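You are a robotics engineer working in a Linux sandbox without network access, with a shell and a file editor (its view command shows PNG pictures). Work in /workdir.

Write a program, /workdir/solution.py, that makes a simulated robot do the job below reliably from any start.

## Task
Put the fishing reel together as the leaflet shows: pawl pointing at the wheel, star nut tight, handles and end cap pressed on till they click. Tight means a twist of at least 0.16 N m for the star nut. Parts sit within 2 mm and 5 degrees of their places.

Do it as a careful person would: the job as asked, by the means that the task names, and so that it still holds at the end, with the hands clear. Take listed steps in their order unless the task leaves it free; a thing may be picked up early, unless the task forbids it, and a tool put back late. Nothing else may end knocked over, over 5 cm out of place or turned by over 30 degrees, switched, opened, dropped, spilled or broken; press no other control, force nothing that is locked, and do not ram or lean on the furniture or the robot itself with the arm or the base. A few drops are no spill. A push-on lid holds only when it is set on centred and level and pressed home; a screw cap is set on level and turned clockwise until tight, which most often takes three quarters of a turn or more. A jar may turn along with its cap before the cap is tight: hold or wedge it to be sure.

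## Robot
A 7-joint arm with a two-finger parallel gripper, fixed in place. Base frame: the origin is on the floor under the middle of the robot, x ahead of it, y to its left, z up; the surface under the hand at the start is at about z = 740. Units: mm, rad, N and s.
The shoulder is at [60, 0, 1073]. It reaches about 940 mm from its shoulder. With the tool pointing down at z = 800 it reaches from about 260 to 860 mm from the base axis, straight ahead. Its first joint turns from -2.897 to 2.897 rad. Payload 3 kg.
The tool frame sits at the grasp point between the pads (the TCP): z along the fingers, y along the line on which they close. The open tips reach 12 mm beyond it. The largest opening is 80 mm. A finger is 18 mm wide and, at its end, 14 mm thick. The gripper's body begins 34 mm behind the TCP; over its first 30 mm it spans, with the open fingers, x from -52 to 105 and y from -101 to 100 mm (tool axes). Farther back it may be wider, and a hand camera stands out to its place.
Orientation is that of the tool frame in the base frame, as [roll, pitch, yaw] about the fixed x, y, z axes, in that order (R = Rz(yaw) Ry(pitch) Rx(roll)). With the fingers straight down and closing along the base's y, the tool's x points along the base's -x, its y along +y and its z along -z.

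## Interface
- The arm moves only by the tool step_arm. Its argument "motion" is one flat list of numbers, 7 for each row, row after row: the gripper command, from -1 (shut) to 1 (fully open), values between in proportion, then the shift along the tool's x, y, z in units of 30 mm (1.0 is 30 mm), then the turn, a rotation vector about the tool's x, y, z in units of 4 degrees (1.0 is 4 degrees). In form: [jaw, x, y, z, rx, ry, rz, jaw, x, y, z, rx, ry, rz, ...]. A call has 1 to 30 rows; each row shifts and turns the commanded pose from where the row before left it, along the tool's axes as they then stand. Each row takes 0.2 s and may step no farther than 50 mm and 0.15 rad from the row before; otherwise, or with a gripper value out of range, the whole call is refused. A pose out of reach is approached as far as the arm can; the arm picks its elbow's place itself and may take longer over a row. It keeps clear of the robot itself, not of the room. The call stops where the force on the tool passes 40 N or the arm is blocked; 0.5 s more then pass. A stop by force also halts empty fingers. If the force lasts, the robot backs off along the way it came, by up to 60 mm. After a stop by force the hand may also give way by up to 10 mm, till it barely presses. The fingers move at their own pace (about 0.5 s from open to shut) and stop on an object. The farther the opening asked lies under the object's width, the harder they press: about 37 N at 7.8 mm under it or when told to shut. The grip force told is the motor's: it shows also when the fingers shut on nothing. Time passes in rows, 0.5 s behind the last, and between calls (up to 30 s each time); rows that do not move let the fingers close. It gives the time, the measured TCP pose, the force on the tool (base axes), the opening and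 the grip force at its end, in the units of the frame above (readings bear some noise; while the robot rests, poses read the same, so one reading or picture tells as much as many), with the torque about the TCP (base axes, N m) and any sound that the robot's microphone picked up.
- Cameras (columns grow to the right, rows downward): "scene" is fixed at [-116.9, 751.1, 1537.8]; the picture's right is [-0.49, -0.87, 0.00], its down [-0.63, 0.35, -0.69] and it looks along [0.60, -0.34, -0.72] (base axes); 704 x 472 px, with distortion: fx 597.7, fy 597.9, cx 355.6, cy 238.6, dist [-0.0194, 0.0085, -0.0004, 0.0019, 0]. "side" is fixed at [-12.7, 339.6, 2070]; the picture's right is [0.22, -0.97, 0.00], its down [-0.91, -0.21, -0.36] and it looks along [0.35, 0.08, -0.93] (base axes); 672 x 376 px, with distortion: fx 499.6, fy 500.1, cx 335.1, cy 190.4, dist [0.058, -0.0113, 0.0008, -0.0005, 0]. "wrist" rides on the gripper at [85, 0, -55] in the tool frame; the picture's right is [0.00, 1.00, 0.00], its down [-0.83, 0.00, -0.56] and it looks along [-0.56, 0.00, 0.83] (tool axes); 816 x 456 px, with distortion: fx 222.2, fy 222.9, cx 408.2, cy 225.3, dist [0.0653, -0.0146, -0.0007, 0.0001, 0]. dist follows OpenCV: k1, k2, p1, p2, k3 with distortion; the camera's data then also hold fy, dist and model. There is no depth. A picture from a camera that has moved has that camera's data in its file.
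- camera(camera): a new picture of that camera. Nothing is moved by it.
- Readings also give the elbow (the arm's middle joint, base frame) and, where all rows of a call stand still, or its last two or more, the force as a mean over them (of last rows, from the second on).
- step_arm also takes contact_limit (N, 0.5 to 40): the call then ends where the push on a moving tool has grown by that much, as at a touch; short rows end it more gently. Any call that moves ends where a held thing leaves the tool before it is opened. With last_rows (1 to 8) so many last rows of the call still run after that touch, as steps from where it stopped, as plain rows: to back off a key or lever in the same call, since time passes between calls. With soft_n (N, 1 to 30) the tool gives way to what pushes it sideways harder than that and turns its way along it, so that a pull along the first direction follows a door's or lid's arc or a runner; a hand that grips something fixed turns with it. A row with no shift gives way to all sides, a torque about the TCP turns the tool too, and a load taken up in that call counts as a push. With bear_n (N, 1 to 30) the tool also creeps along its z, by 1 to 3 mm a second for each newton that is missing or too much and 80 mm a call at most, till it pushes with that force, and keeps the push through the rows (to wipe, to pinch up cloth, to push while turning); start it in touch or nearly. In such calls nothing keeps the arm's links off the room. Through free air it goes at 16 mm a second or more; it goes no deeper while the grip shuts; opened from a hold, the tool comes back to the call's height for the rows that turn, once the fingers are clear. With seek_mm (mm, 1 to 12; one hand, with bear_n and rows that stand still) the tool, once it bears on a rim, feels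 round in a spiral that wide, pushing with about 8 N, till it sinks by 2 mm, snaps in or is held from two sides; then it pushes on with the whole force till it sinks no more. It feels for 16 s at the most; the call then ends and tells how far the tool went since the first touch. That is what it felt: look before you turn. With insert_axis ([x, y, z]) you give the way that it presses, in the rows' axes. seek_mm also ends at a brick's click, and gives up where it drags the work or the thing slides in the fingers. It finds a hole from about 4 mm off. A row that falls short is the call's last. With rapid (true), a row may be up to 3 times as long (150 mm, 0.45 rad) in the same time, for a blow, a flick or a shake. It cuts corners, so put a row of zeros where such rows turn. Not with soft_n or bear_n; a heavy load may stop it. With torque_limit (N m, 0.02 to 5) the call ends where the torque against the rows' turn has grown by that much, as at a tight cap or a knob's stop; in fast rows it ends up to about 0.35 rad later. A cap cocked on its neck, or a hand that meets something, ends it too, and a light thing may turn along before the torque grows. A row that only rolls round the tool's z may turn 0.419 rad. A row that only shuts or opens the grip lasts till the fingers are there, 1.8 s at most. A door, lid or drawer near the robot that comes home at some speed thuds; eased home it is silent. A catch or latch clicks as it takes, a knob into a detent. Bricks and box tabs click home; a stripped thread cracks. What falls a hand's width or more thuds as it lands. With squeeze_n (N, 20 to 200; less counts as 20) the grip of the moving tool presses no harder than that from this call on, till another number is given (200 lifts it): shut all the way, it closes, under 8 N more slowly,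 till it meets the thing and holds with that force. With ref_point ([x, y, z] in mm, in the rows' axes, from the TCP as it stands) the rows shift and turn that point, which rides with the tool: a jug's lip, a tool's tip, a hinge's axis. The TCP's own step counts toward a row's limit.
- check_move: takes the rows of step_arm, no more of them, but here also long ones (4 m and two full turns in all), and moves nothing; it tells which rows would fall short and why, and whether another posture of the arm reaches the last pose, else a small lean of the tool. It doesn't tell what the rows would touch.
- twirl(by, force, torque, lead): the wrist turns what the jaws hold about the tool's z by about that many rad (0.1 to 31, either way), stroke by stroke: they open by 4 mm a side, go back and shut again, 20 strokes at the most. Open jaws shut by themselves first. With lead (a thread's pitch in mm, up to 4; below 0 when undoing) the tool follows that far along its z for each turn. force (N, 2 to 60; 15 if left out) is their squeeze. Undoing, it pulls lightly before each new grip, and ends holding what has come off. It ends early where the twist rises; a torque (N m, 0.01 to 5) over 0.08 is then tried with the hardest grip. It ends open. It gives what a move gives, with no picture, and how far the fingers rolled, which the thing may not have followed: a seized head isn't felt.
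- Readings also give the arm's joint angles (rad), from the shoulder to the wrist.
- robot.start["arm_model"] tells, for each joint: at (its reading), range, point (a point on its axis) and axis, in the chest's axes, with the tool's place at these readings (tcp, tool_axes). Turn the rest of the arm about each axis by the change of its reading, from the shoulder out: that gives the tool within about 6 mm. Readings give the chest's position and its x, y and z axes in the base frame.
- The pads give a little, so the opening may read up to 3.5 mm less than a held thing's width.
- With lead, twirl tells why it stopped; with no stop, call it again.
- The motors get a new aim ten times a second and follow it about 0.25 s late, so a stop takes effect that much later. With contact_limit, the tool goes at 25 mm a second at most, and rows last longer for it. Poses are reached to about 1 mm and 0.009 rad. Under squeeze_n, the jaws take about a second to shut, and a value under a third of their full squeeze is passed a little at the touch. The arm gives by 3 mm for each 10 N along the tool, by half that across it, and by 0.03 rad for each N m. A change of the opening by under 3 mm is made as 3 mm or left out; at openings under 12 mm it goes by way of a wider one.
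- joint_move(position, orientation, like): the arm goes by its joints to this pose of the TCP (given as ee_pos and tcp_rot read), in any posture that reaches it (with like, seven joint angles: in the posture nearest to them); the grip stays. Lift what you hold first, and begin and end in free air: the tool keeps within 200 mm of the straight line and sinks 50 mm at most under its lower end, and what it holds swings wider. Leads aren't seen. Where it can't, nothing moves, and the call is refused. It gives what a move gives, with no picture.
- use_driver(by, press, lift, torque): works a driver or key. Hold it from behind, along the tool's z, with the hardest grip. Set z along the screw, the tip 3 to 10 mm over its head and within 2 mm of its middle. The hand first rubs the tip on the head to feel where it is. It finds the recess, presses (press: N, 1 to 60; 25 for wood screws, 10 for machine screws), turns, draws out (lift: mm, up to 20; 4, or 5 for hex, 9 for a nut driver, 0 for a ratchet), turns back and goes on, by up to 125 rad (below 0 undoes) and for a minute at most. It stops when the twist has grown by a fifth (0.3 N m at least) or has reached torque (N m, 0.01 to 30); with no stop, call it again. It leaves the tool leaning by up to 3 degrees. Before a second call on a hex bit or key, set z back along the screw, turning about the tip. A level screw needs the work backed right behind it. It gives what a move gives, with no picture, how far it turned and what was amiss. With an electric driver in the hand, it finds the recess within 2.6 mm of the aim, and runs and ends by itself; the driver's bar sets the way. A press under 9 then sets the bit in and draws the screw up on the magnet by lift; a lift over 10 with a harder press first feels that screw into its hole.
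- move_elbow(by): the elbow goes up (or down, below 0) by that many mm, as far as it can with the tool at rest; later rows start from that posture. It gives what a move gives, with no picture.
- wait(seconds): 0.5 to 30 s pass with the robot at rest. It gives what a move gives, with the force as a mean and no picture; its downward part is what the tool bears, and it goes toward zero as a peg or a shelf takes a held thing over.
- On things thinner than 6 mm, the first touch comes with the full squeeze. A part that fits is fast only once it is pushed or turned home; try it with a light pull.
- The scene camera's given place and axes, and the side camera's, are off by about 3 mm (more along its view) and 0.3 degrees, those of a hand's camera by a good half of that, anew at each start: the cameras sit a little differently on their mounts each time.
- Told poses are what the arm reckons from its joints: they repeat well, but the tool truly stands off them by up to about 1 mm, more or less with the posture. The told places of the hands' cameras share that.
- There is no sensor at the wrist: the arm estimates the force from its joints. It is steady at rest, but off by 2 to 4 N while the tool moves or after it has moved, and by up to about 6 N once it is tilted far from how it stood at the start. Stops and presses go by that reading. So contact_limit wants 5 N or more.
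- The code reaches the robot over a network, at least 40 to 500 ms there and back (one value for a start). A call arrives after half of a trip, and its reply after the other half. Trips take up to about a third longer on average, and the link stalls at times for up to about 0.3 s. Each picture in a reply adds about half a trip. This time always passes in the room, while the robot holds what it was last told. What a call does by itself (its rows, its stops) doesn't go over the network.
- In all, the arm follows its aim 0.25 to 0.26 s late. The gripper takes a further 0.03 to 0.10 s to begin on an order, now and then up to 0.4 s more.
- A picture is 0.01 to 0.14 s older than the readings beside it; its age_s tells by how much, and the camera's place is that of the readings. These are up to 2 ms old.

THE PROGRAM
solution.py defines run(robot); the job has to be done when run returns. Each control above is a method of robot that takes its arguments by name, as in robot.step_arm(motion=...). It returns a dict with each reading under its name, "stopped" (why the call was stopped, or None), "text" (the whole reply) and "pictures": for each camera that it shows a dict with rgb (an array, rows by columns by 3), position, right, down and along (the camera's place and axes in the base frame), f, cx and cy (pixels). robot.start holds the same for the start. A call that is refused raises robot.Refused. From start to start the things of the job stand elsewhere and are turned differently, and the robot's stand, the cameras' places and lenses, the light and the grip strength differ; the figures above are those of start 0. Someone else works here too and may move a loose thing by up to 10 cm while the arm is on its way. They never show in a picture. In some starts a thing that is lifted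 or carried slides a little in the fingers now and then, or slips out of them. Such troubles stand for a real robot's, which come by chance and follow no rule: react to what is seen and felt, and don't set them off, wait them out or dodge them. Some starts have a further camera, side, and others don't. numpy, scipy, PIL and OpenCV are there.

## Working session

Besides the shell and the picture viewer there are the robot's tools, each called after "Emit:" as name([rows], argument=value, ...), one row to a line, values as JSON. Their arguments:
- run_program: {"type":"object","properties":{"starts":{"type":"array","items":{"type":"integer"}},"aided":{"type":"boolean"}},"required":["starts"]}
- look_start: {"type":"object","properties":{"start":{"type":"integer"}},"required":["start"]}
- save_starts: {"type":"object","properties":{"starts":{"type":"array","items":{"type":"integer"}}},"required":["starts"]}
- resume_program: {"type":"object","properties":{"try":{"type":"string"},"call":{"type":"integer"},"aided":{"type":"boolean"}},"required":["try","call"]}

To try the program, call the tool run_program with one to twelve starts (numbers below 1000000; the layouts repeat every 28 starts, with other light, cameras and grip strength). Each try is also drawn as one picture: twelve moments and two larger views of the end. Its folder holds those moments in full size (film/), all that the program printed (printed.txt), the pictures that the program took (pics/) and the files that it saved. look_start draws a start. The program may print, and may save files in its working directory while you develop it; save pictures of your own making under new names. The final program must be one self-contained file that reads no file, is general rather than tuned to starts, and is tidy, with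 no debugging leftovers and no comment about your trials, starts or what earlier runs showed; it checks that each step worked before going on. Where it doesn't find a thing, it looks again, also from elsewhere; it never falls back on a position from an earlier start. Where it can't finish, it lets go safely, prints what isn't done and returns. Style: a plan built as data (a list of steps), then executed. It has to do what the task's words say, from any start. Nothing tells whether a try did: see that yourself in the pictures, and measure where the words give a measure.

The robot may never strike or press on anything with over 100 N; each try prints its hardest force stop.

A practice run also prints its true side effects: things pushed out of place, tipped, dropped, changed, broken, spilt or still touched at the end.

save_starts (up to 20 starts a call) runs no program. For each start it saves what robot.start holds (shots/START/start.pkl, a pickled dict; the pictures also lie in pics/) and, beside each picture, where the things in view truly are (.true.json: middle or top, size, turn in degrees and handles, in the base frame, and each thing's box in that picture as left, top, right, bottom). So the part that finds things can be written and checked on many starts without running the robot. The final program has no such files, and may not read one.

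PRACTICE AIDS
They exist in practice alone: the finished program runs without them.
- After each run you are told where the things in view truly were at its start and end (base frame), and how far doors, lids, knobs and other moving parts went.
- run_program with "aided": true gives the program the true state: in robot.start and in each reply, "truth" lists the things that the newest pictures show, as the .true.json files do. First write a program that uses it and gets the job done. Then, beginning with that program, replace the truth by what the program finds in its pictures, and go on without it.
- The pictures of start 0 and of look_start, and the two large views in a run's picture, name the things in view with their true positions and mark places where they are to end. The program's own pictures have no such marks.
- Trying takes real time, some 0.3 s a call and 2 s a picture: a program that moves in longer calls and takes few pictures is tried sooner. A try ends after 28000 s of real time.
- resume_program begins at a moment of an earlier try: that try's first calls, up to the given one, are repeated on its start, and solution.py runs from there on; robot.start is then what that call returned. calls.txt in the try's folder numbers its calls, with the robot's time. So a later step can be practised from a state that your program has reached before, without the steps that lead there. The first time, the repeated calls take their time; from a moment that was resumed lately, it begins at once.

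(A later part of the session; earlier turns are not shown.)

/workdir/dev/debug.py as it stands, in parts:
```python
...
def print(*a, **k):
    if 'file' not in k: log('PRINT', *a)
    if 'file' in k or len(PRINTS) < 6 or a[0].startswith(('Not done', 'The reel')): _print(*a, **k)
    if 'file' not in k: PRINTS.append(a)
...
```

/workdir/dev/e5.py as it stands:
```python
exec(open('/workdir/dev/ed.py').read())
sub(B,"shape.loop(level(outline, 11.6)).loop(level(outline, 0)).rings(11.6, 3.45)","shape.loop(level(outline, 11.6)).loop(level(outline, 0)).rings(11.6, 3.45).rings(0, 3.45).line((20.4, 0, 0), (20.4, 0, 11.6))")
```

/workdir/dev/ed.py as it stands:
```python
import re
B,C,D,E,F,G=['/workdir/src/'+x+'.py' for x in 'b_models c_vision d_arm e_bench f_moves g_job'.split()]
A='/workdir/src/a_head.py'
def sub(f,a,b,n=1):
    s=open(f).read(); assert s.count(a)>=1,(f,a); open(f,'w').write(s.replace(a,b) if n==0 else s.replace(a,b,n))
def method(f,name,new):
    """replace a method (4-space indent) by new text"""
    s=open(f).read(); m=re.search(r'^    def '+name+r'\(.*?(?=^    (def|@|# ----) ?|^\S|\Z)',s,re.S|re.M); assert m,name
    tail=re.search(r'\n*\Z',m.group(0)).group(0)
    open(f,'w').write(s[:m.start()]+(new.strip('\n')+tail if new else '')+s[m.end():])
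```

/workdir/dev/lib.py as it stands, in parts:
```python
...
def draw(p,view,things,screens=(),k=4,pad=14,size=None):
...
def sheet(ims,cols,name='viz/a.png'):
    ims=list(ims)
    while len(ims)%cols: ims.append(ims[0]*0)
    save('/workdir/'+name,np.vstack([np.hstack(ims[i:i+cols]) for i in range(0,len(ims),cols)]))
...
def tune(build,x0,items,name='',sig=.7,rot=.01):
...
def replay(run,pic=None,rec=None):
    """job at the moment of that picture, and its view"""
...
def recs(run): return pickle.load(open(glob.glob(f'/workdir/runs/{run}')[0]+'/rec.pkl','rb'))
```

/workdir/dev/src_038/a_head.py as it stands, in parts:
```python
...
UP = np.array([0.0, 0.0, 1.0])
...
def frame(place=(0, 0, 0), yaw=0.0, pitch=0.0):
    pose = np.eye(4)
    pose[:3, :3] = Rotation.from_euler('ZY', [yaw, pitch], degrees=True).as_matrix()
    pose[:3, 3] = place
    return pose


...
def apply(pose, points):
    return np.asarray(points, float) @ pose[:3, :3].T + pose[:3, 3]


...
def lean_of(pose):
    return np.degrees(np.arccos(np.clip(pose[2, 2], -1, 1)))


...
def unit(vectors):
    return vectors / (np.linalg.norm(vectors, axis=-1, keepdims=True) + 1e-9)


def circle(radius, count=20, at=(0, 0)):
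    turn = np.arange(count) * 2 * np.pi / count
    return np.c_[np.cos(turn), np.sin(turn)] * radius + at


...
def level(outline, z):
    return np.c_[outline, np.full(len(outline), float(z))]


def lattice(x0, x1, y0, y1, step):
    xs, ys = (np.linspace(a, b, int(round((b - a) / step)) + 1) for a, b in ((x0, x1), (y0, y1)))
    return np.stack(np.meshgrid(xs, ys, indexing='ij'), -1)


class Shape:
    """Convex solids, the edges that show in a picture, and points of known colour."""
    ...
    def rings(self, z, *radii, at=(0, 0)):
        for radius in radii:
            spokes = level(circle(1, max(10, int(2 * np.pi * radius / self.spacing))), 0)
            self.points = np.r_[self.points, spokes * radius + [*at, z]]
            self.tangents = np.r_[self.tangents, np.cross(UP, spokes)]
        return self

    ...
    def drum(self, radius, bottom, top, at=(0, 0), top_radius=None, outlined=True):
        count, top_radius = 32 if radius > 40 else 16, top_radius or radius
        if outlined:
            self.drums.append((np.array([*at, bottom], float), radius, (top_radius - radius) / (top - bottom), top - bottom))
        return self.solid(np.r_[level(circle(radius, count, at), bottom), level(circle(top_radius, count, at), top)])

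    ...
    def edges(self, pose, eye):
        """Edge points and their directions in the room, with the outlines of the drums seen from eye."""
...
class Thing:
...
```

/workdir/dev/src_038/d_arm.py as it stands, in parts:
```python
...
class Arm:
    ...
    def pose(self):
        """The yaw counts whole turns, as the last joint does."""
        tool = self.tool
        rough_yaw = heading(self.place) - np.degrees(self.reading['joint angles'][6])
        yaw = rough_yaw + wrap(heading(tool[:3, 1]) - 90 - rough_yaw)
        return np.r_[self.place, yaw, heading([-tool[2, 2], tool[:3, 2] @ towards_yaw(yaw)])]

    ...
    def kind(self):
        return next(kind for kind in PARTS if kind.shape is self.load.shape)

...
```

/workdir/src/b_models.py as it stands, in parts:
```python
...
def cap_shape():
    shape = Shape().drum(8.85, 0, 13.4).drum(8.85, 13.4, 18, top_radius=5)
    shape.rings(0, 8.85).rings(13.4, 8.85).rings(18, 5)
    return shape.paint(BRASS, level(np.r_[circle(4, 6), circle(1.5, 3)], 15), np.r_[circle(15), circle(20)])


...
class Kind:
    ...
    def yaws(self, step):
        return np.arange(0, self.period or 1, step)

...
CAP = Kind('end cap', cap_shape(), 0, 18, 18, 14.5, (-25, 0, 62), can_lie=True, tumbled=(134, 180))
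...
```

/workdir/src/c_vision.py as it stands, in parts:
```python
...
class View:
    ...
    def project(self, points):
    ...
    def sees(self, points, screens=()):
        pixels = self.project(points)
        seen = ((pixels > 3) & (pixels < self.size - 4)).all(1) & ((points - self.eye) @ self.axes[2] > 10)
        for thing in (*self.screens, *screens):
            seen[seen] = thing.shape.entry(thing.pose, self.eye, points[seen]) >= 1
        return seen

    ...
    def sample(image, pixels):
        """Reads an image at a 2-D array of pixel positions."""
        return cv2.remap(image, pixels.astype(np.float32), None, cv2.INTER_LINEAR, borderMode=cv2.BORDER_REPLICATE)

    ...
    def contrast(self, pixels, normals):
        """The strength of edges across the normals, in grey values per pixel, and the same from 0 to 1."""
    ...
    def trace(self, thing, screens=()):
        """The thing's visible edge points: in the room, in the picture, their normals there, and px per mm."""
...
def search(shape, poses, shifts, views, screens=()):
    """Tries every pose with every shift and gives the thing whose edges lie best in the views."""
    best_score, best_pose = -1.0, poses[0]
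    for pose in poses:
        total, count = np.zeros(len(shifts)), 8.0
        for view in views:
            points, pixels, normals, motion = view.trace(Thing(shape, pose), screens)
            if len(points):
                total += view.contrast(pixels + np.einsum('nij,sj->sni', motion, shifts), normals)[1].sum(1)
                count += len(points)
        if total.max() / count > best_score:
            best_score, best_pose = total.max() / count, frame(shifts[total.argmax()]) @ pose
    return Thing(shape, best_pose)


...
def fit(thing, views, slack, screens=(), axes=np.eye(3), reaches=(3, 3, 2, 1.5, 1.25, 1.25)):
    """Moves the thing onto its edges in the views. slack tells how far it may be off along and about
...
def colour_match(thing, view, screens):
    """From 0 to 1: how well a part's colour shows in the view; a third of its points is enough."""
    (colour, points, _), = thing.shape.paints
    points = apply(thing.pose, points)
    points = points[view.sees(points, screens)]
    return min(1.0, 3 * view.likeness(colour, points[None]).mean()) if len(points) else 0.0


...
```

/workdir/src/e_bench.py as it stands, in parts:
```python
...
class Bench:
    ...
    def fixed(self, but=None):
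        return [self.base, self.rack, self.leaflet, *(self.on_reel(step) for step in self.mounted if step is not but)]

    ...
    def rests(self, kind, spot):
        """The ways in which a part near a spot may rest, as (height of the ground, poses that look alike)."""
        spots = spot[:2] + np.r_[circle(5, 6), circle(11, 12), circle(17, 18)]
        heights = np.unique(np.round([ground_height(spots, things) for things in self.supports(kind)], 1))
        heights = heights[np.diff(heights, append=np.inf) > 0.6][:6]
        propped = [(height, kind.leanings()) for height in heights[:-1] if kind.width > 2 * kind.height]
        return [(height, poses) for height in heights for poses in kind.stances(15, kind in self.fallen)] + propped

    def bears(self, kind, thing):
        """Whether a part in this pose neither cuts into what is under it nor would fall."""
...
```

```bash
cd /workdir && export OMP_NUM_THREADS=1 && cat > dev/t50.py <<'E'
exec(open('/workdir/dev/lib.py').read())
out=[]
for d in sorted(glob.glob('/workdir/runs/042_*'))+sorted(glob.glob('/workdir/runs/04[01]_*')):
    run=d.split('/')[-1]
    try: R=recs(run)
    except Exception as e: continue
    last=None
    for r in R:
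        if r['tag']!='look' or r['load'] or r['base'] is None: continue
        T=[t for t in r['truth'] if t['name'].endswith('cap')]
        if not T: continue
        t=T[0]; dist=np.linalg.norm(np.array(t['centre'])-r['reading']['ee_pos'])
        if dist<110: out.append((run,r['pic'],t['centre'],t['tilt'],t['yaw'],round(dist)))
pickle.dump(out,open('/workdir/dev/capset.pkl','wb'))
from collections import Counter
print(len(out)); C=Counter((o[0],tuple(o[2]),o[3]) for o in out)
for k,v in C.items(): print(k[0][-3:],np.array(k[1]).astype(int),k[2],v,end=' | ')
E
python3 dev/t50.py
```

```text
428
108 [ 228 -276  749] 0 1 | 108 [ 583 -409  757] 90 2 | 108 [ 618 -176  749] 90 3 | 108 [ 342 -596  749] 90 3 | 108 [ 220 -523  749] 90 3 | 108 [ 328 -543  749] 90 3 | 108 [ 218 -529  749] 90 10 | 108 [ 493 -300  749] 90 2 | 108 [ 564 -470  749] 90 2 | 108 [ 629 -181  749] 90 4 | 108 [ 317 -601  750] 134 25 | 109 [ 476 -138  749] 0 1 | 109 [ 639 -141  749] 90 2 | 109 [ 563 -316  750] 157 3 | 109 [ 564 -316  750] 161 93 | 109 [ 545 -315  749] 90 89 | 111 [574 -88 749] 0 1 | 111 [ 593 -244  749] 90 3 | 111 [ 857 -174  749] 90 44 | 112 [496 296 749] 0 1 | 112 [409 616 749] 0 2 | 112 [297 244 749] 90 3 | 112 [438 359 749] 90 4 | 112 [453 401 749] 90 3 | 112 [447 345 749] 90 6 | 112 [479 392 749] 90 3 | 117 [583  -6 749] 0 1 | 117 [644  21 749] 90 3 | 117 [549  50 749] 90 2 | 117 [527  30 751] 112 1 | 117 [506   7 749] 90 12 | 117 [716 222 749] 90 5 | 117 [527 124 749] 90 3 | 117 [570 173 749] 90 5 | 117 [644 290 749] 90 4 | 117 [495 347 749] 90 3 | 117 [694  15 749] 90 1 | 117 [630 -75 749] 90 3 | 118 [507 359 749] 0 1 | 118 [502 272 749] 90 3 | 118 [640 393 749] 180 2 | 118 [401 399 750] 134 3 | 118 [346 501 749] 90 3 | 118 [504 462 779] 90 5 | 118 [416 146 749] 90 13 | 118 [450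 288 749] 90 4 | 118 [450 286 749] 90 1 | 118 [390 382 749] 90 3 | 118 [406 397 749] 90 4 | 118 [406 399 750] 134 2 | 118 [329 525 749] 90 4 | 118 [364 441 749] 90 4 | 109 [ 476 -138  749] 0 1 | 109 [ 411 -136  749] 90 4 | 109 [403 -68 749] 0 2 | 109 [387 -47 749] 90 3 | 109 [ 551 -110  749] 180 5 | 109 [ 540 -104  749] 90 2 | 
```

```bash
cd /workdir && export OMP_NUM_THREADS=1 && cat > dev/t51.py <<'E'
exec(open('/workdir/dev/lib.py').read())
S=pickle.load(open('/workdir/dev/capset.pkl','rb'))
G={}
for o in S: G.setdefault((o[0],tuple(o[2]),o[3]),[]).append(o)
ims=[]; RC={}
for k,v in G.items():
    o=min(v[:4],key=lambda o:o[5])
    R=RC.setdefault(o[0],recs(o[0])) if o[0] not in RC else RC[o[0]]
    j,view=replay(o[0],rec=[r for r in R if r['tag']=='look' and r['pic']==o[1]][0])
    c=view.project(np.array([o[2]],float))[0]; s=222/np.linalg.norm(view.eye-o[2]); h=24*s; size=130; kk=size/(2*h)
    M=np.array([[-kk,0,size/2+kk*c[0]],[0,-kk,size/2+kk*c[1]]]); im=cv2.warpAffine(view.p['rgb'],M,(size,size),flags=cv2.INTER_CUBIC)
    cv2.putText(im,f'{o[0][-3:]} p{o[1]} {o[3]}',(2,11),0,.38,(255,255,255)); ims.append(im)
sheet(ims,10)
E
python3 dev/t51.py
```

```text
(no output)
```

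View /workdir/viz/a.png

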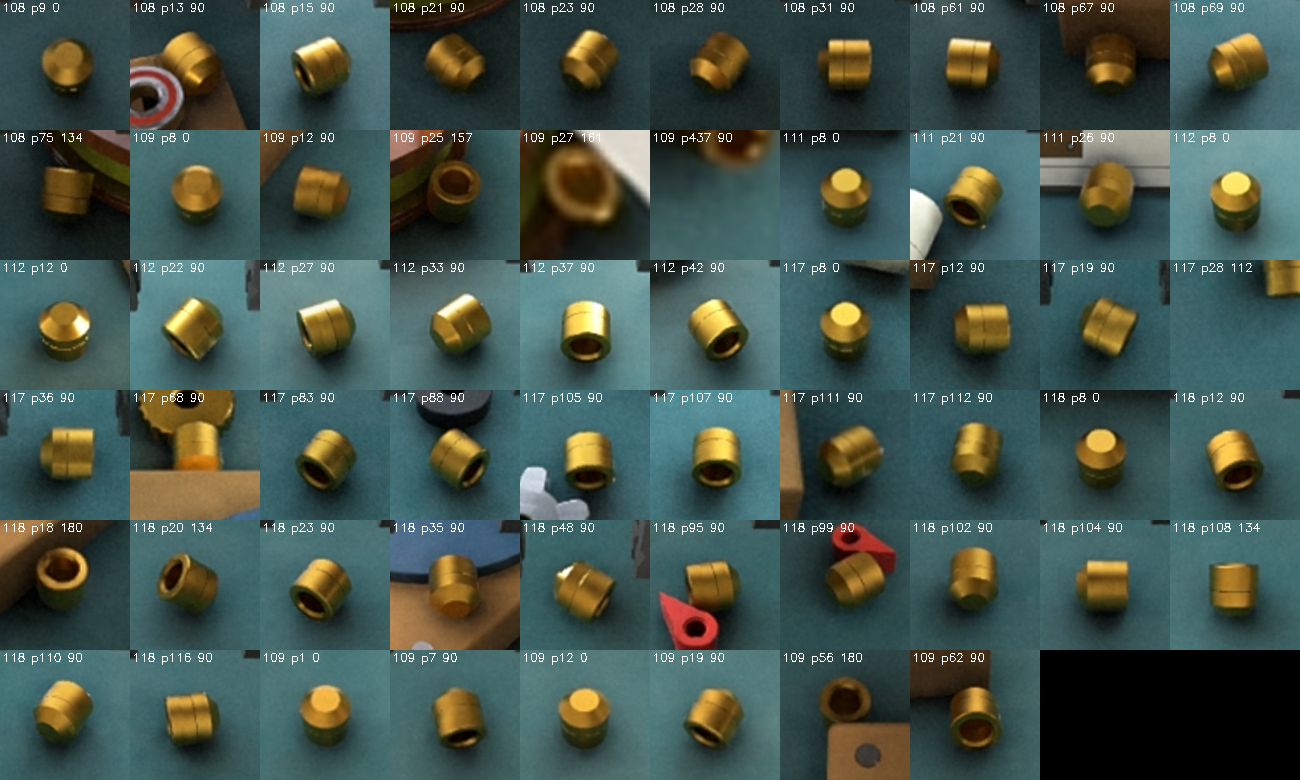

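```bash
cd /workdir && export OMP_NUM_THREADS=1 && cat > dev/caplib.py <<'E'
exec(open('/workdir/dev/lib.py').read())
S=pickle.load(open('/workdir/dev/capset.pkl','rb'))
GR={}
for o in S: GR.setdefault((o[0],tuple(o[2]),o[3]),[]).append(o)
RC={}
def rp(run,pic):
    if run not in RC: RC[run]={r['pic']:r for r in recs(run) if r['tag']=='look'}
    return replay(run,rec=RC[run][pic])
def truecap(o):
    c,tilt,yaw=np.array(o[2],float),o[3],o[4]
    return frame(c,yaw+180,tilt)@frame((0,0,-9))
def cases(n=3):
    for k,v in GR.items():
        if k[2] in (112,): continue
        L=[]
        for o in v:
            j,view=rp(o[0],o[1])
            px=view.project(np.array([o[2]],float))[0]
            if view.sees(np.array([o[2]],float)+[0,0,9],j.bench.fixed())[0] and 40<px[1]<420 and o[5]<95: L.append((o,j,view))
            if len(L)>=n: break
        if L: yield k,L
E
cat > dev/t52.py <<'E'
exec(open('/workdir/dev/caplib.py').read())
items=[];ims=[]
for k,L in cases(2):
    for o,j,v in L:
        if o[3] not in (0,90,180,134): continue
        t,s=fit(search(CAP.shape,[truecap(o)],level(lattice(-2,2,-2,2,.5).reshape(-1,2),0),[v],j.bench.fixed()),[v],(1,1,.3,1,1,3),j.bench.fixed())
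        if s>.45: items.append((t.pose,v,j.bench.fixed()))
print(len(items))
def build(x):
    r,h,rt,H,rm,zs=x
    sh=Shape().drum(r,0,h).drum(r,h,H,top_radius=rt)
    def ring(z,rad,n):
        sp=level(circle(1,n),0); sh.points=np.r_[sh.points,sp*rad+[0,0,z]]; sh.tangents=np.r_[sh.tangents,np.cross(UP,sp)]
    ring(0,r,46); ring(h,r,46); ring(H,rt,26); ring(0,rm,30); ring(zs,r,46); return sh
x=tune(build,[8.85,13.4,5,18,5.8,7],items,'cap',sig=.7,rot=.01)
sh=build(x)
sheet([draw(v.p,v,[Thing(sh,p)],scr,size=160,pad=6) for p,v,scr in items[::4][:24]],8)
E
python3 dev/t52.py
```

```text
14
cap [ 8.84 13.6   5.03 18.02  6.05  7.03] res 0.15 pose sd [0.05 0.05 0.05 0.  ] [-0.02 -0.01 -0.   -0.  ]
```

View /workdir/viz/a.png

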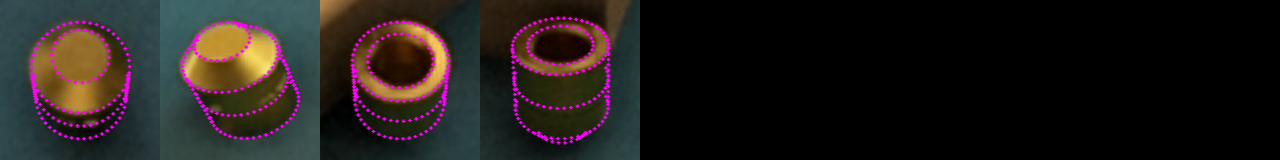

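```bash
cd /workdir && export OMP_NUM_THREADS=1 && sed -i 's/frame(c,yaw+180,tilt)/frame(c,yaw,tilt)/' dev/caplib.py && python3 dev/t52.py
```

```text
15
cap [ 8.85 13.55  5.03 18.06  6.05  7.15] res 0.16 pose sd [0.04 0.03 0.05 0.  ] [-0.02 -0.01 -0.01 -0.  ]
```

View /workdir/viz/a.png

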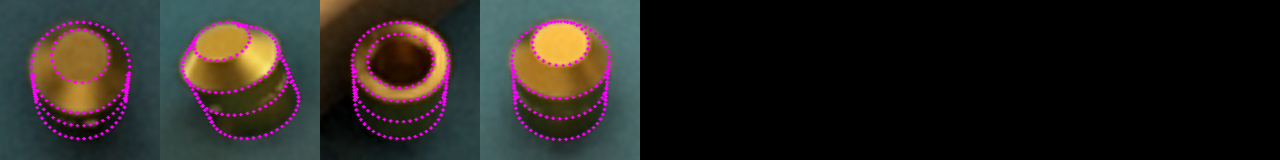

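```bash
cd /workdir && export OMP_NUM_THREADS=1 && python3 - <<'E'
exec(open('/workdir/dev/ed.py').read())
sub(B,"shape.rings(0, 8.85).rings(13.4, 8.85).rings(18, 5)","shape.rings(0, 8.85, 6.05).rings(7.1, 8.85).rings(13.5, 8.85).rings(18, 5)")
sub(B,"drum(8.85, 0, 13.4).drum(8.85, 13.4, 18, top_radius=5)","drum(8.85, 0, 13.5).drum(8.85, 13.5, 18, top_radius=5)")
s=open('/workdir/dev/t52.py').read()
s=s.replace("[truecap(o)]","[truecap((*o[:4],y)) for y in range(0,360,5)]")
open('/workdir/dev/t52.py','w').write(s)
E
python3 dev/t52.py
```

```text
63
cap [ 8.79 13.83  4.94 17.92  6.19  7.74] res 0.23 pose sd [0.08 0.07 0.06 0.  ] [-0.02 -0.01 -0.   -0.  ]
```

View /workdir/viz/a.png

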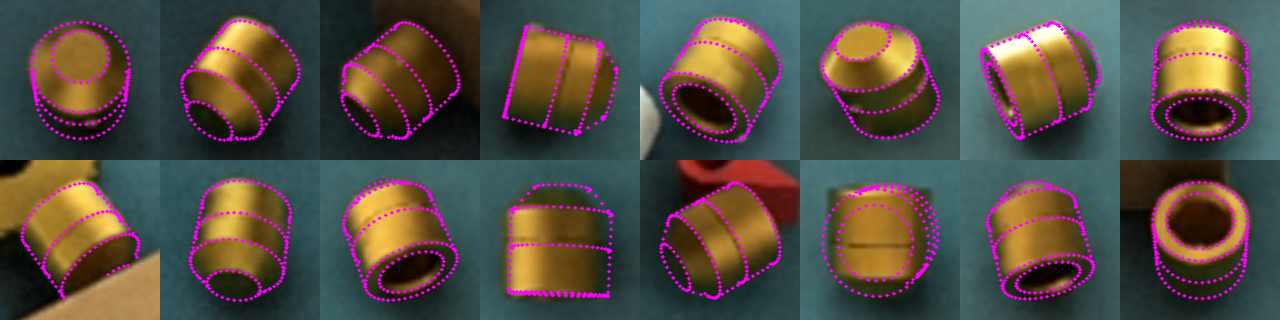

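```bash
cd /workdir && export OMP_NUM_THREADS=1 && python3 - <<'E'
exec(open('/workdir/dev/ed.py').read())
sub(B,"shape.rings(0, 8.85, 6.05).rings(7.1, 8.85).rings(13.5, 8.85).rings(18, 5)","shape.rings(0, 8.8, 6.15).rings(8, 8.8).rings(13.8, 8.8).rings(18, 5)")
sub(B,"drum(8.85, 0, 13.5).drum(8.85, 13.5, 18, top_radius=5)","drum(8.8, 0, 13.8).drum(8.8, 13.8, 18, top_radius=5)")
E
cat > dev/t53.py <<'E'
exec(open('/workdir/dev/caplib.py').read())
def allm(j,kind,spot,views):
    b=j.bench; screens=b.fixed(); out=[]
    wide, narrow = (level(lattice(-reach, reach, -reach, reach, 1).reshape(-1, 2), 0) for reach in (12, 1))
    for height, poses in b.rests(kind, spot):
        thing = search(kind.shape, [frame((*spot[:2], height)) @ pose for pose in poses], wide, views, screens)
        middle, lean = kind.middle(thing), lean_of(thing.pose)
        turns = range(-9, 10, 3) if 5 < lean < 175 else kind.yaws(3)
        thing = search(kind.shape, [frame(middle, turn) @ frame(-middle) @ thing.pose for turn in turns], narrow, views, screens)
        thing, support = fit(thing, views, (2, 2, 0.03, .1, .1, 5), screens)
        out.append((support,colour_match(thing, views[-1], screens),b.bears(kind,thing),thing))
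    return out
if __name__=='__main__':
  rng=np.random.default_rng(0)
  for k,L in cases(2):
    s=f'{k[0][-3:]} p{L[0][0][1]:3d} t{k[2]:3d}'
    for n in range(1,len(L)+1):
        j=L[n-1][1]; j.bench.fallen={CAP}; j.bench.loose[CAP]=[]
        o=allm(j,CAP,np.array(k[1])+np.r_[rng.uniform(-4,4,2),0],[l[2] for l in L[:n]])
        o=sorted([x for x in o if x[2]],key=lambda x:-x[0]*x[1])
        if not o: s+=' | none'; continue
        f=lambda x:f'{x[0]:.2f}*{x[1]:.2f} L{lean_of(x[3].pose):3.0f} e{np.linalg.norm(CAP.middle(x[3])-k[1]):.0f}'
        ax=o[0][3].pose[:3,2]; oth=[x for x in o if x[3].pose[:3,2]@ax<.9]
        s+=' | '+f(o[0])+(' *' if abs(lean_of(o[0][3].pose)-k[2])>10 else '  ')+(f' ({oth[0][0]*oth[0][1]:.2f} L{lean_of(oth[0][3].pose):3.0f})' if oth else '')
    print(s,flush=True)
E
time python3 dev/t53.py
```

```text
108 p  9 t  0 | 0.65*1.00 L  0 e1   (0.54 L180)
108 p 13 t 90 | 0.51*1.00 L134 e5 * (0.47 L 88)
108 p 14 t 90 | 0.49*1.00 L  0 e2 * (0.46 L 87) | 0.46*1.00 L 87 e1   (0.44 L  0)
108 p 19 t 90 | 0.50*1.00 L 88 e2   (0.48 L134) | 0.37*1.00 L 88 e1   (0.28 L 88)
108 p 22 t 90 | 0.35*1.00 L 88 e1   (0.34 L180) | 0.42*1.00 L 88 e1   (0.32 L  0)
108 p 27 t 90 | 0.54*1.00 L 88 e1   (0.49 L134) | 0.56*1.00 L 88 e1   (0.46 L134)
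108 p 30 t 90 | 0.48*1.00 L 87 e3   (0.40 L  0) | 0.32*1.00 L  0 e1 * (0.31 L 87)
108 p 61 t 90 | 0.55*1.00 L 88 e0   (0.42 L134) | 0.39*1.00 L 88 e1   (0.33 L134)
108 p 66 t 90 | 0.44*1.00 L 88 e2   (0.38 L134) | 0.51*1.00 L134 e4 * (0.44 L 88)
108 p 68 t 90 | 0.52*1.00 L 87 e2   (0.49 L134) | 0.42*1.00 L 87 e1   (0.29 L134)
108 p 75 t134 | 0.50*1.00 L134 e1   (0.39 L 87) | 0.48*1.00 L134 e1   (0.31 L 87)
109 p  8 t  0 | 0.65*1.00 L  0 e1   (0.54 L134)
109 p 11 t 90 | 0.59*1.00 L134 e2 * (0.44 L  0) | 0.49*1.00 L134 e1 * (0.45 L 88)
109 p 25 t157 | 0.31*1.00 L134 e6 * (0.26 L 88)
109 p 26 t161 | 0.31*1.00 L 87 e12 * (0.30 L134) | 0.47*1.00 L134 e4 * (0.38 L 87)
109 p438 t 90 | 0.92*1.00 L  0 e17 * (0.90 L180) | 0.23*0.71 L  0 e13 * (0.07 L134)
111 p  8 t  0 | 0.72*1.00 L  0 e0   (0.45 L180)
111 p 20 t 90 | 0.48*1.00 L134 e1 * (0.46 L 88) | 0.43*1.00 L 88 e1   (0.32 L134)
111 p 26 t 90 | 0.67*0.94 L 88 e1   (0.51 L 88) | 0.63*0.90 L 88 e1   (0.48 L134)
112 p  8 t  0 | 0.85*1.00 L  0 e2   (0.51 L134)
112 p 11 t  0 | 0.75*1.00 L  0 e1   (0.45 L134) | 0.67*1.00 L  0 e1   (0.37 L134)
112 p 21 t 90 | 0.45*0.98 L 87 e0   (0.38 L134) | 0.40*1.00 L 87 e1   (0.34 L134)
112 p 27 t 90 | 0.56*1.00 L134 e2 * (0.54 L 88) | 0.55*1.00 L 88 e1   (0.45 L134)
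112 p 32 t 90 | 0.35*1.00 L134 e4 * (0.33 L  0) | 0.48*1.00 L 88 e1   (0.32 L 88)
112 p 36 t 90 | 0.46*1.00 L 87 e2   (0.39 L  0) | 0.50*1.00 L 88 e1   (0.39 L  0)
112 p 42 t 90 | 0.61*1.00 L 88 e1   (0.54 L134) | 0.63*1.00 L 88 e1   (0.43 L 88)
117 p  8 t  0 | 0.73*1.00 L  0 e2   (0.45 L180)
117 p 12 t 90 | 0.36*1.00 L 88 e2   (0.31 L134) | 0.41*1.00 L 88 e2   (0.32 L180)
117 p 18 t 90 | 0.43*1.00 L 87 e2   (0.43 L 88) | 0.31*1.00 L 88 e1   (0.28 L 87)
117 p 29 t 90 | 0.39*1.00 L 88 e1   (0.37 L180) | 0.36*1.00 L 88 e1   (0.32 L180)
117 p 68 t 90 | 0.42*1.00 L  0 e3 * (0.34 L 88) | 0.35*1.00 L 88 e2   (0.30 L134)
117 p 82 t 90 | 0.43*1.00 L180 e2 * (0.35 L 87) | 0.48*1.00 L 88 e2   (0.32 L  0)
117 p 88 t 90 | 0.50*1.00 L 88 e1   (0.44 L134) | 0.36*1.00 L  0 e1 * (0.35 L 88)
117 p105 t 90 | 0.48*1.00 L134 e1 * (0.47 L 88)
117 p106 t 90 | 0.46*1.00 L180 e1 * (0.43 L134) | 0.56*1.00 L134 e1 * (0.52 L 88)
117 p112 t 90 | 0.51*1.00 L 88 e2   (0.47 L 87) | 0.49*1.00 L 88 e2   (0.36 L 87)
118 p  8 t  0 | 0.78*1.00 L  0 e2   (0.38 L 88)
118 p 12 t 90 | 0.60*1.00 L134 e2 * (0.54 L 88) | 0.53*1.00 L 88 e2   (0.51 L134)
118 p 18 t180 | 0.65*1.00 L180 e2   (0.43 L134)
118 p 19 t134 | 0.51*1.00 L134 e2   (0.43 L180) | 0.61*1.00 L134 e2   (0.31 L  0)
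118 p 22 t 90 | 0.61*0.87 L 87 e1   (0.43 L134) | 0.57*1.00 L 87 e1   (0.36 L134)
118 p 28 t 90 | 0.46*1.00 L 88 e2   (0.40 L134) | 0.39*1.00 L 88 e5   (0.33 L 88)
118 p 47 t 90 | 0.36*1.00 L  0 e3 * (0.34 L 87) | 0.35*1.00 L  0 e3 * (0.32 L134)
118 p 95 t 90 | 0.53*1.00 L134 e1 * (0.41 L 87) | 0.51*1.00 L134 e2 * (0.42 L 88)
118 p 99 t 90 | 0.62*1.00 L 88 e2   (0.48 L134)
118 p100 t 90 | 0.43*1.00 L 88 e1   (0.40 L134) | 0.42*1.00 L 88 e1   (0.31 L 88)
118 p103 t 90 | 0.51*1.00 L 87 e3   (0.45 L 88) | 0.45*1.00 L134 e3 * (0.40 L 87)
118 p107 t134 | 0.69*1.00 L134 e2   (0.32 L134) | 0.41*1.00 L134 e1   (0.36 L180)
118 p109 t 90 | 0.50*1.00 L180 e3 * (0.41 L 88) | 0.50*1.00 L 88 e2   (0.38 L 88)
118 p116 t 90 | 0.52*1.00 L134 e2 * (0.46 L  0) | 0.36*1.00 L 87 e3   (0.34 L134)
109 p  1 t  0 | 0.70*1.00 L  0 e1   (0.53 L180)
109 p  3 t 90 | 0.37*1.00 L 87 e0   (0.29 L180) | 0.40*1.00 L 88 e1   (0.38 L134)
109 p 12 t  0 | 0.78*1.00 L  0 e0   (0.50 L180)
109 p 19 t 90 | 0.58*1.00 L 88 e1   (0.47 L134) | 0.46*1.00 L 88 e1   (0.38 L  0)
109 p 50 t180 | 0.46*1.00 L 87 e5 * (0.26 L 87) | 0.62*1.00 L180 e1   (0.35 L 88)
109 p 61 t 90 | 0.54*1.00 L 88 e0   (0.46 L134) | 0.59*1.00 L 88 e0   (0.33 L  0)
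real	1m41.357s
user	1m35.715s
sys	0m3.835s
```

```bash
cd /workdir && export OMP_NUM_THREADS=1 && cat > dev/t54.py <<'E'
exec(open('/workdir/dev/caplib.py').read())
kind=CAP
def stance(lean,yaw):
    t=frame(pitch=lean)@frame(-UP*9); t[2,3]-=apply(t,kind.shape.skin)[:,2].min(); return frame(yaw=yaw)@t
H=[(0,0),(180,0)]+[(l,y) for l in (90,134) for y in range(0,360,10)]
P=[stance(*h) for h in H]
shifts=level(lattice(-4,4,-4,4,.5).reshape(-1,2),0)
def dist(view,px):
    t=view.sample(view.tones,px)-view.table_tone
    return t
def feats(j,view,spot,ground):
    scr=j.bench.fixed(); out=[]
    for p in P:
        pose=frame((*spot[:2],ground))@p; th=Thing(kind.shape,pose)
        pts,px,n,mo=view.trace(th,scr)
        if len(pts)<10: out.append(np.zeros((4,len(shifts)))); continue
        Q=px+np.einsum('nij,sj->sni',mo,shifts)
        c=view.contrast(Q,n)[1]
        allp=view.project(kind.shape.edges(pose,view.eye)[0]).astype(np.float32); hull=cv2.convexHull(allp)
        sil=np.array([cv2.pointPolygonTest(hull,tuple(map(float,q)),True)<.6 for q in px])
        mid=allp.mean(0); no=n*np.sign(((px-mid)*n).sum(1))[:,None]
        if sil.sum()<3: out.append(np.zeros((4,len(shifts)))); continue
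        ti=dist(view,(Q-1.5*no)[:,sil]); to=dist(view,(Q+1.5*no)[:,sil])
        d=lambda t:np.hypot((t[...,0]-.64)*.7,np.maximum(t[...,1]+.9,0))
        step=np.tanh(np.maximum(d(to)-d(ti),-.05)/.3)
        out.append(np.array([c.sum(1)/(len(pts)+8),c[:,sil].sum(1)/(sil.sum()+4),step.sum(1)/(sil.sum()+4),c[:,~sil].sum(1)/((~sil).sum()+4)]))
    return np.array(out,np.float32)
D=[]
for k,L in cases(2):
    if k[2] not in (0,90,134,180) or L[0][0][1]==438: continue
    D.append((k,L[0][0][1],[feats(j,v,np.array(k[1]),k[1][2]-9 if k[2]!=134 else k[1][2]-10) for o,j,v in L]))
pickle.dump((H,D),open('/workdir/dev/capfeat.pkl','wb'))
E
time python3 dev/t54.py; cat > dev/t55.py <<'E'
import pickle,numpy as np
H,D=pickle.load(open('/workdir/dev/capfeat.pkl','rb')); H=np.array(H)
for w in ([1,0,0,0],[0,1,0,0],[0,0,1,0],[1,0,1,0],[1,0,2,0],[0,1,1,1],[0,1,1,.5],[0,1,2,1],[0,1,0,.5],[0,0,1,.5],[0,0,1,1]):
    w=np.array(w,float); w/=w.sum(); res=[]
    for mode in (0,1,2):
        ok=[];mg=[];sc=[]
        for k,p,F in D:
            if mode and len(F)<2: continue
            S=[np.einsum('f,hfs->hs',w,f) for f in F]
            for s in ([x.max(1) for x in S] if mode==0 else [(S[0]+S[1]).max(1)/2] if mode==1 else [(S[0].max(1)+S[1].max(1))/2]):
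                t=H[:,0]==k[2]; ok.append(s[t].max()>s[~t].max()); mg.append(s[t].max()-s[~t].max()); sc.append(s[t].max())
        res.append(f'{np.sum(ok)}/{len(ok)} mg {np.median(mg):.3f} min {np.min(mg):.3f} sc {np.percentile(sc,5):.2f},{np.median(sc):.2f}')
    print(w.round(2),' | '.join(res))
E
python3 dev/t55.py
```

```text
[1. 0. 0. 0.] 44/94 mg -0.003 min -0.105 sc 0.44,0.51 | 30/41 mg 0.018 min -0.095 sc 0.41,0.49 | 30/41 mg 0.015 min -0.095 sc 0.44,0.50
[0. 1. 0. 0.] 25/94 mg -0.040 min -0.144 sc 0.49,0.58 | 22/41 mg 0.002 min -0.144 sc 0.49,0.56 | 22/41 mg 0.003 min -0.146 sc 0.50,0.58
[0. 0. 1. 0.] 48/94 mg 0.003 min -0.153 sc 0.69,0.87 | 30/41 mg 0.036 min -0.145 sc 0.68,0.85 | 30/41 mg 0.021 min -0.146 sc 0.69,0.86
[0.5 0.  0.5 0. ] 53/94 mg 0.006 min -0.134 sc 0.57,0.67 | 34/41 mg 0.047 min -0.125 sc 0.55,0.67 | 34/41 mg 0.035 min -0.125 sc 0.55,0.68
[0.33 0.   0.67 0.  ] 51/94 mg 0.006 min -0.143 sc 0.60,0.74 | 33/41 mg 0.048 min -0.135 sc 0.59,0.73 | 32/41 mg 0.032 min -0.134 sc 0.59,0.74
[0.   0.33 0.33 0.33] 50/94 mg 0.009 min -0.113 sc 0.52,0.61 | 34/41 mg 0.032 min -0.098 sc 0.50,0.59 | 31/41 mg 0.028 min -0.098 sc 0.51,0.61
[0.  0.4 0.4 0.2] 48/94 mg 0.001 min -0.128 sc 0.56,0.65 | 33/41 mg 0.045 min -0.118 sc 0.53,0.63 | 31/41 mg 0.028 min -0.118 sc 0.53,0.64
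[0.   0.25 0.5  0.25] 50/94 mg 0.008 min -0.124 sc 0.57,0.67 | 34/41 mg 0.040 min -0.112 sc 0.54,0.66 | 35/41 mg 0.033 min -0.112 sc 0.55,0.67
[0.   0.67 0.   0.33] 38/94 mg -0.009 min -0.107 sc 0.44,0.52 | 28/41 mg 0.016 min -0.095 sc 0.42,0.49 | 25/41 mg 0.013 min -0.096 sc 0.44,0.51
[0.   0.   0.67 0.33] 54/94 mg 0.013 min -0.119 sc 0.57,0.71 | 34/41 mg 0.030 min -0.103 sc 0.57,0.69 | 32/41 mg 0.027 min -0.103 sc 0.57,0.71
[0.  0.  0.5 0.5] 55/94 mg 0.018 min -0.116 sc 0.53,0.63 | 31/41 mg 0.027 min -0.080 sc 0.52,0.61 | 27/41 mg 0.023 min -0.080 sc 0.53,0.63
real	0m50.996s
user	0m49.820s
sys	0m0.199s
```

```bash
cd /workdir && export OMP_NUM_THREADS=1 && cat > dev/t56.py <<'E'
src=open('/workdir/dev/t54.py').read().split('D=[]')[0]; exec(src)
H,D=pickle.load(open('/workdir/dev/capfeat.pkl','rb')); H=np.array(H)
Ls={k:L for k,L in cases(2)}
w=np.array([.5,0,.5,0]); R=[]
for k,p,F in D:
    for i,f in enumerate(F):
        S=np.einsum('f,hfs->hs',w,f); s=S.max(1); t=H[:,0]==k[2]
        a=np.where(t,s,-1).argmax(); b=np.where(~t,s,-1).argmax(); R.append((s[a]-s[b],k,i,(a,S[a].argmax(),s[a]),(b,S[b].argmax(),s[b])))
R.sort(key=lambda r:r[0]); ims=[]
for m,k,i,*hs in R[:16]:
    o,j,v=Ls[k][i]
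    for h,si,s in hs:
        th=Thing(CAP.shape,frame(shifts[si])@frame((*k[1][:2],k[1][2]-9-(k[2]==134)))@P[h]); im=draw(v.p,v,[th],j.bench.fixed(),size=160,pad=8)
        cv2.putText(im,f'{k[0][-3:]}p{o[1]} {H[h][0]} {s:.2f} {shifts[si][0]:.0f},{shifts[si][1]:.0f}',(2,11),0,.38,(255,255,255)); ims.append(im)
sheet(ims,8)
E
python3 dev/t56.py
```

```text
(no output)
```

View /workdir/viz/a.png

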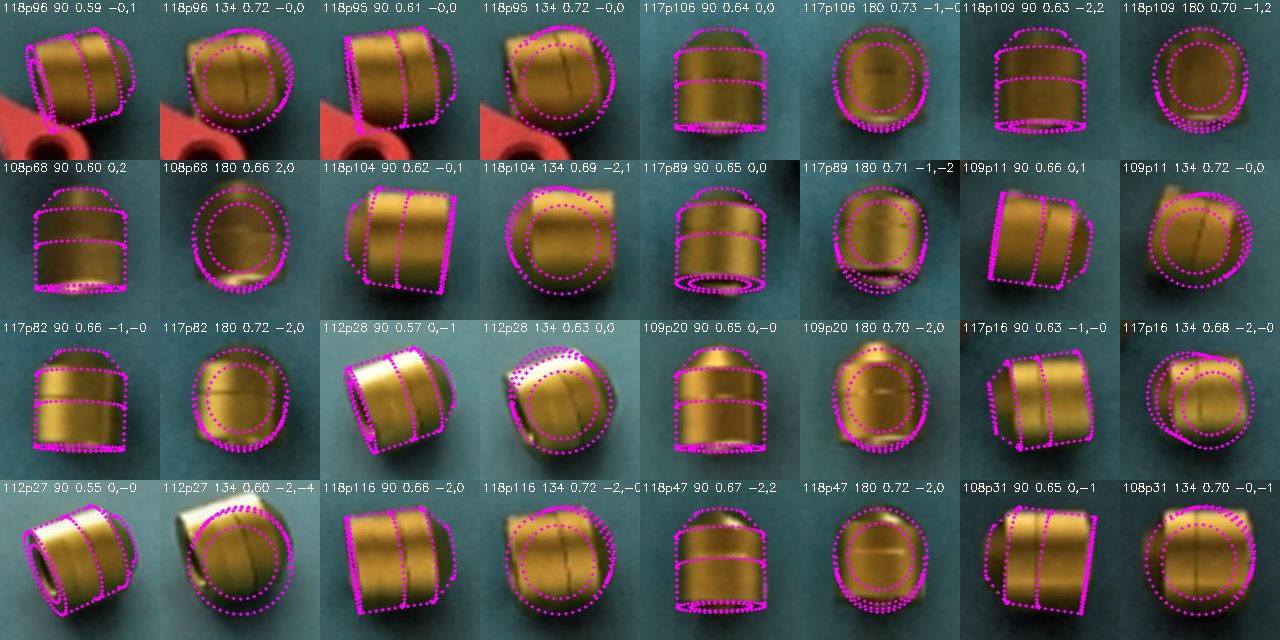

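```bash
cd /workdir && export OMP_NUM_THREADS=1 && python3 - <<'E'
s=open('/workdir/dev/t54.py').read()
s=s.replace("if len(pts)<10: out.append(np.zeros((4,len(shifts)))); continue","""if len(pts)<10: out.append(np.zeros((6,len(shifts)))); continue
        crowd=np.exp(-((px[:,None]-px)**2).sum(-1)/(2*1.2**2)).sum(1); W=1/crowd
        mouth=apply(pose,level(np.r_[circle(1.5,4),circle(4,10)],0)); facing=-pose[:3,2]@unit(view.eye-pose[:3,3])
        M=view.project(mouth)+np.einsum('ij,sj->si',mo.mean(0),shifts)[:,None]
        rim=view.project(apply(pose,level(circle(7.5,16),0)))+np.einsum('ij,sj->si',mo.mean(0),shifts)[:,None]
        dark=np.median(view.sample(view.tones,M)[...,2],1)-view.table_tone[2]""")
s=s.replace("np.zeros((4,len(shifts)))","np.zeros((6,len(shifts)))")
s=s.replace("out.append(np.array([c.sum(1)/(len(pts)+8),c[:,sil].sum(1)/(sil.sum()+4),step.sum(1)/(sil.sum()+4),c[:,~sil].sum(1)/((~sil).sum()+4)]))",
"out.append(np.array([c@W/(W.sum()+6),c[:,sil]@W[sil]/(W[sil].sum()+3),step@W[sil]/(W[sil].sum()+3),c[:,~sil]@W[~sil]/(W[~sil].sum()+3),dark,facing+0*dark]))")
open('/workdir/dev/t54.py','w').write(s)
s=open('/workdir/dev/t55.py').read()
s=s.replace("np.einsum('f,hfs->hs',w,f)","np.einsum('f,hfs->hs',w,f[:,:4])*(1-PEN*(f[:,5]>.3)*np.clip((f[:,4]+.75)/.4,0,1))").replace("for w in ([1","for PEN in (0,.4):\n for w in ([1").replace(",[0,1,0,0]","").replace(",[0,1,2,1],[0,1,0,.5],[0,0,1,.5]","")
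s+='''
a=[];b=[]
for k,p,F in D:
    for f in F:
        S=f[:,0]+f[:,2]; s=S.max(1); t=H[:,0]==k[2]
        for m,L in ((t,a),(~t,b)):
            h=np.where(m,s,-1).argmax(); i=S[h].argmax()
            if f[h,5,i]>.3: L.append(f[h,4,i])
print(np.sort(a).round(1)); print(np.sort(b).round(1))
'''
open('/workdir/dev/t55.py','w').write(s)
E
python3 dev/t54.py; python3 dev/t55.py
```

```text
[1. 0. 0. 0.] 77/94 mg 0.037 min -0.061 sc 0.42,0.49 | 37/41 mg 0.048 min -0.032 sc 0.42,0.47 | 36/41 mg 0.052 min -0.030 sc 0.44,0.48
[0. 0. 1. 0.] 54/94 mg 0.005 min -0.098 sc 0.63,0.83 | 36/41 mg 0.053 min -0.094 sc 0.64,0.82 | 34/41 mg 0.044 min -0.090 sc 0.64,0.83
[0.5 0.  0.5 0. ] 75/94 mg 0.028 min -0.067 sc 0.53,0.65 | 39/41 mg 0.064 min -0.051 sc 0.53,0.64 | 39/41 mg 0.056 min -0.051 sc 0.53,0.65
[0.33 0.   0.67 0.  ] 68/94 mg 0.019 min -0.074 sc 0.57,0.71 | 38/41 mg 0.059 min -0.062 sc 0.55,0.70 | 37/41 mg 0.055 min -0.062 sc 0.56,0.71
[0.   0.33 0.33 0.33] 70/94 mg 0.028 min -0.066 sc 0.50,0.59 | 37/41 mg 0.053 min -0.050 sc 0.50,0.58 | 35/41 mg 0.048 min -0.050 sc 0.51,0.59
[0.  0.4 0.4 0.2] 70/94 mg 0.021 min -0.070 sc 0.52,0.63 | 39/41 mg 0.060 min -0.054 sc 0.52,0.62 | 37/41 mg 0.051 min -0.054 sc 0.52,0.62
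[0.  0.  0.5 0.5] 68/94 mg 0.033 min -0.102 sc 0.49,0.61 | 34/41 mg 0.039 min -0.056 sc 0.48,0.59 | 33/41 mg 0.037 min -0.056 sc 0.50,0.60
[1. 0. 0. 0.] 84/94 mg 0.068 min -0.061 sc 0.42,0.49 | 40/41 mg 0.063 min -0.003 sc 0.42,0.47 | 40/41 mg 0.066 min -0.007 sc 0.44,0.48
[0. 0. 1. 0.] 70/94 mg 0.033 min -0.049 sc 0.62,0.83 | 38/41 mg 0.070 min -0.055 sc 0.60,0.82 | 37/41 mg 0.069 min -0.052 sc 0.64,0.83
[0.5 0.  0.5 0. ] 84/94 mg 0.056 min -0.023 sc 0.53,0.65 | 41/41 mg 0.068 min 0.012 sc 0.53,0.64 | 41/41 mg 0.070 min 0.011 sc 0.53,0.65
[0.33 0.   0.67 0.  ] 83/94 mg 0.048 min -0.029 sc 0.57,0.71 | 40/41 mg 0.067 min -0.004 sc 0.55,0.70 | 41/41 mg 0.074 min 0.009 sc 0.56,0.71
[0.   0.33 0.33 0.33] 83/94 mg 0.064 min -0.053 sc 0.50,0.59 | 41/41 mg 0.069 min 0.012 sc 0.50,0.58 | 41/41 mg 0.069 min 0.013 sc 0.51,0.59
[0.  0.4 0.4 0.2] 83/94 mg 0.056 min -0.027 sc 0.52,0.63 | 41/41 mg 0.067 min 0.017 sc 0.52,0.62 | 41/41 mg 0.067 min 0.020 sc 0.52,0.62
[0.  0.  0.5 0.5] 80/94 mg 0.066 min -0.107 sc 0.49,0.61 | 38/41 mg 0.058 min -0.043 sc 0.48,0.59 | 37/41 mg 0.060 min -0.040 sc 0.50,0.60
[-2.2 -2.2 -2.1 -2.1 -2.1 -2.1 -2.1 -1.9 -1.8 -1.8 -1.8 -1.8 -1.8 -1.8
 -1.7 -1.6 -1.6 -1.6 -1.6 -1.5 -0.1 -0.1]
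[-1.5 -0.8 -0.7 -0.7 -0.7 -0.7 -0.6 -0.6 -0.6 -0.5 -0.5 -0.5 -0.5 -0.4
 -0.4 -0.4 -0.4 -0.4 -0.4 -0.4 -0.4 -0.4 -0.4 -0.4 -0.4 -0.4 -0.4 -0.3
 -0.3 -0.3 -0.3 -0.3 -0.3 -0.2 -0.2 -0.2 -0.2 -0.2 -0.2 -0.1 -0.1 -0.1
 -0.1 -0.1 -0.1 -0.1 -0.1 -0.1 -0.1 -0.1 -0.1 -0.1  0.1  0.1  0.1  0.1
  0.1  0.2  0.3  0.3  0.3  0.4  0.4  0.5  0.5  0.5  0.6  0.6  0.6  0.7]
```

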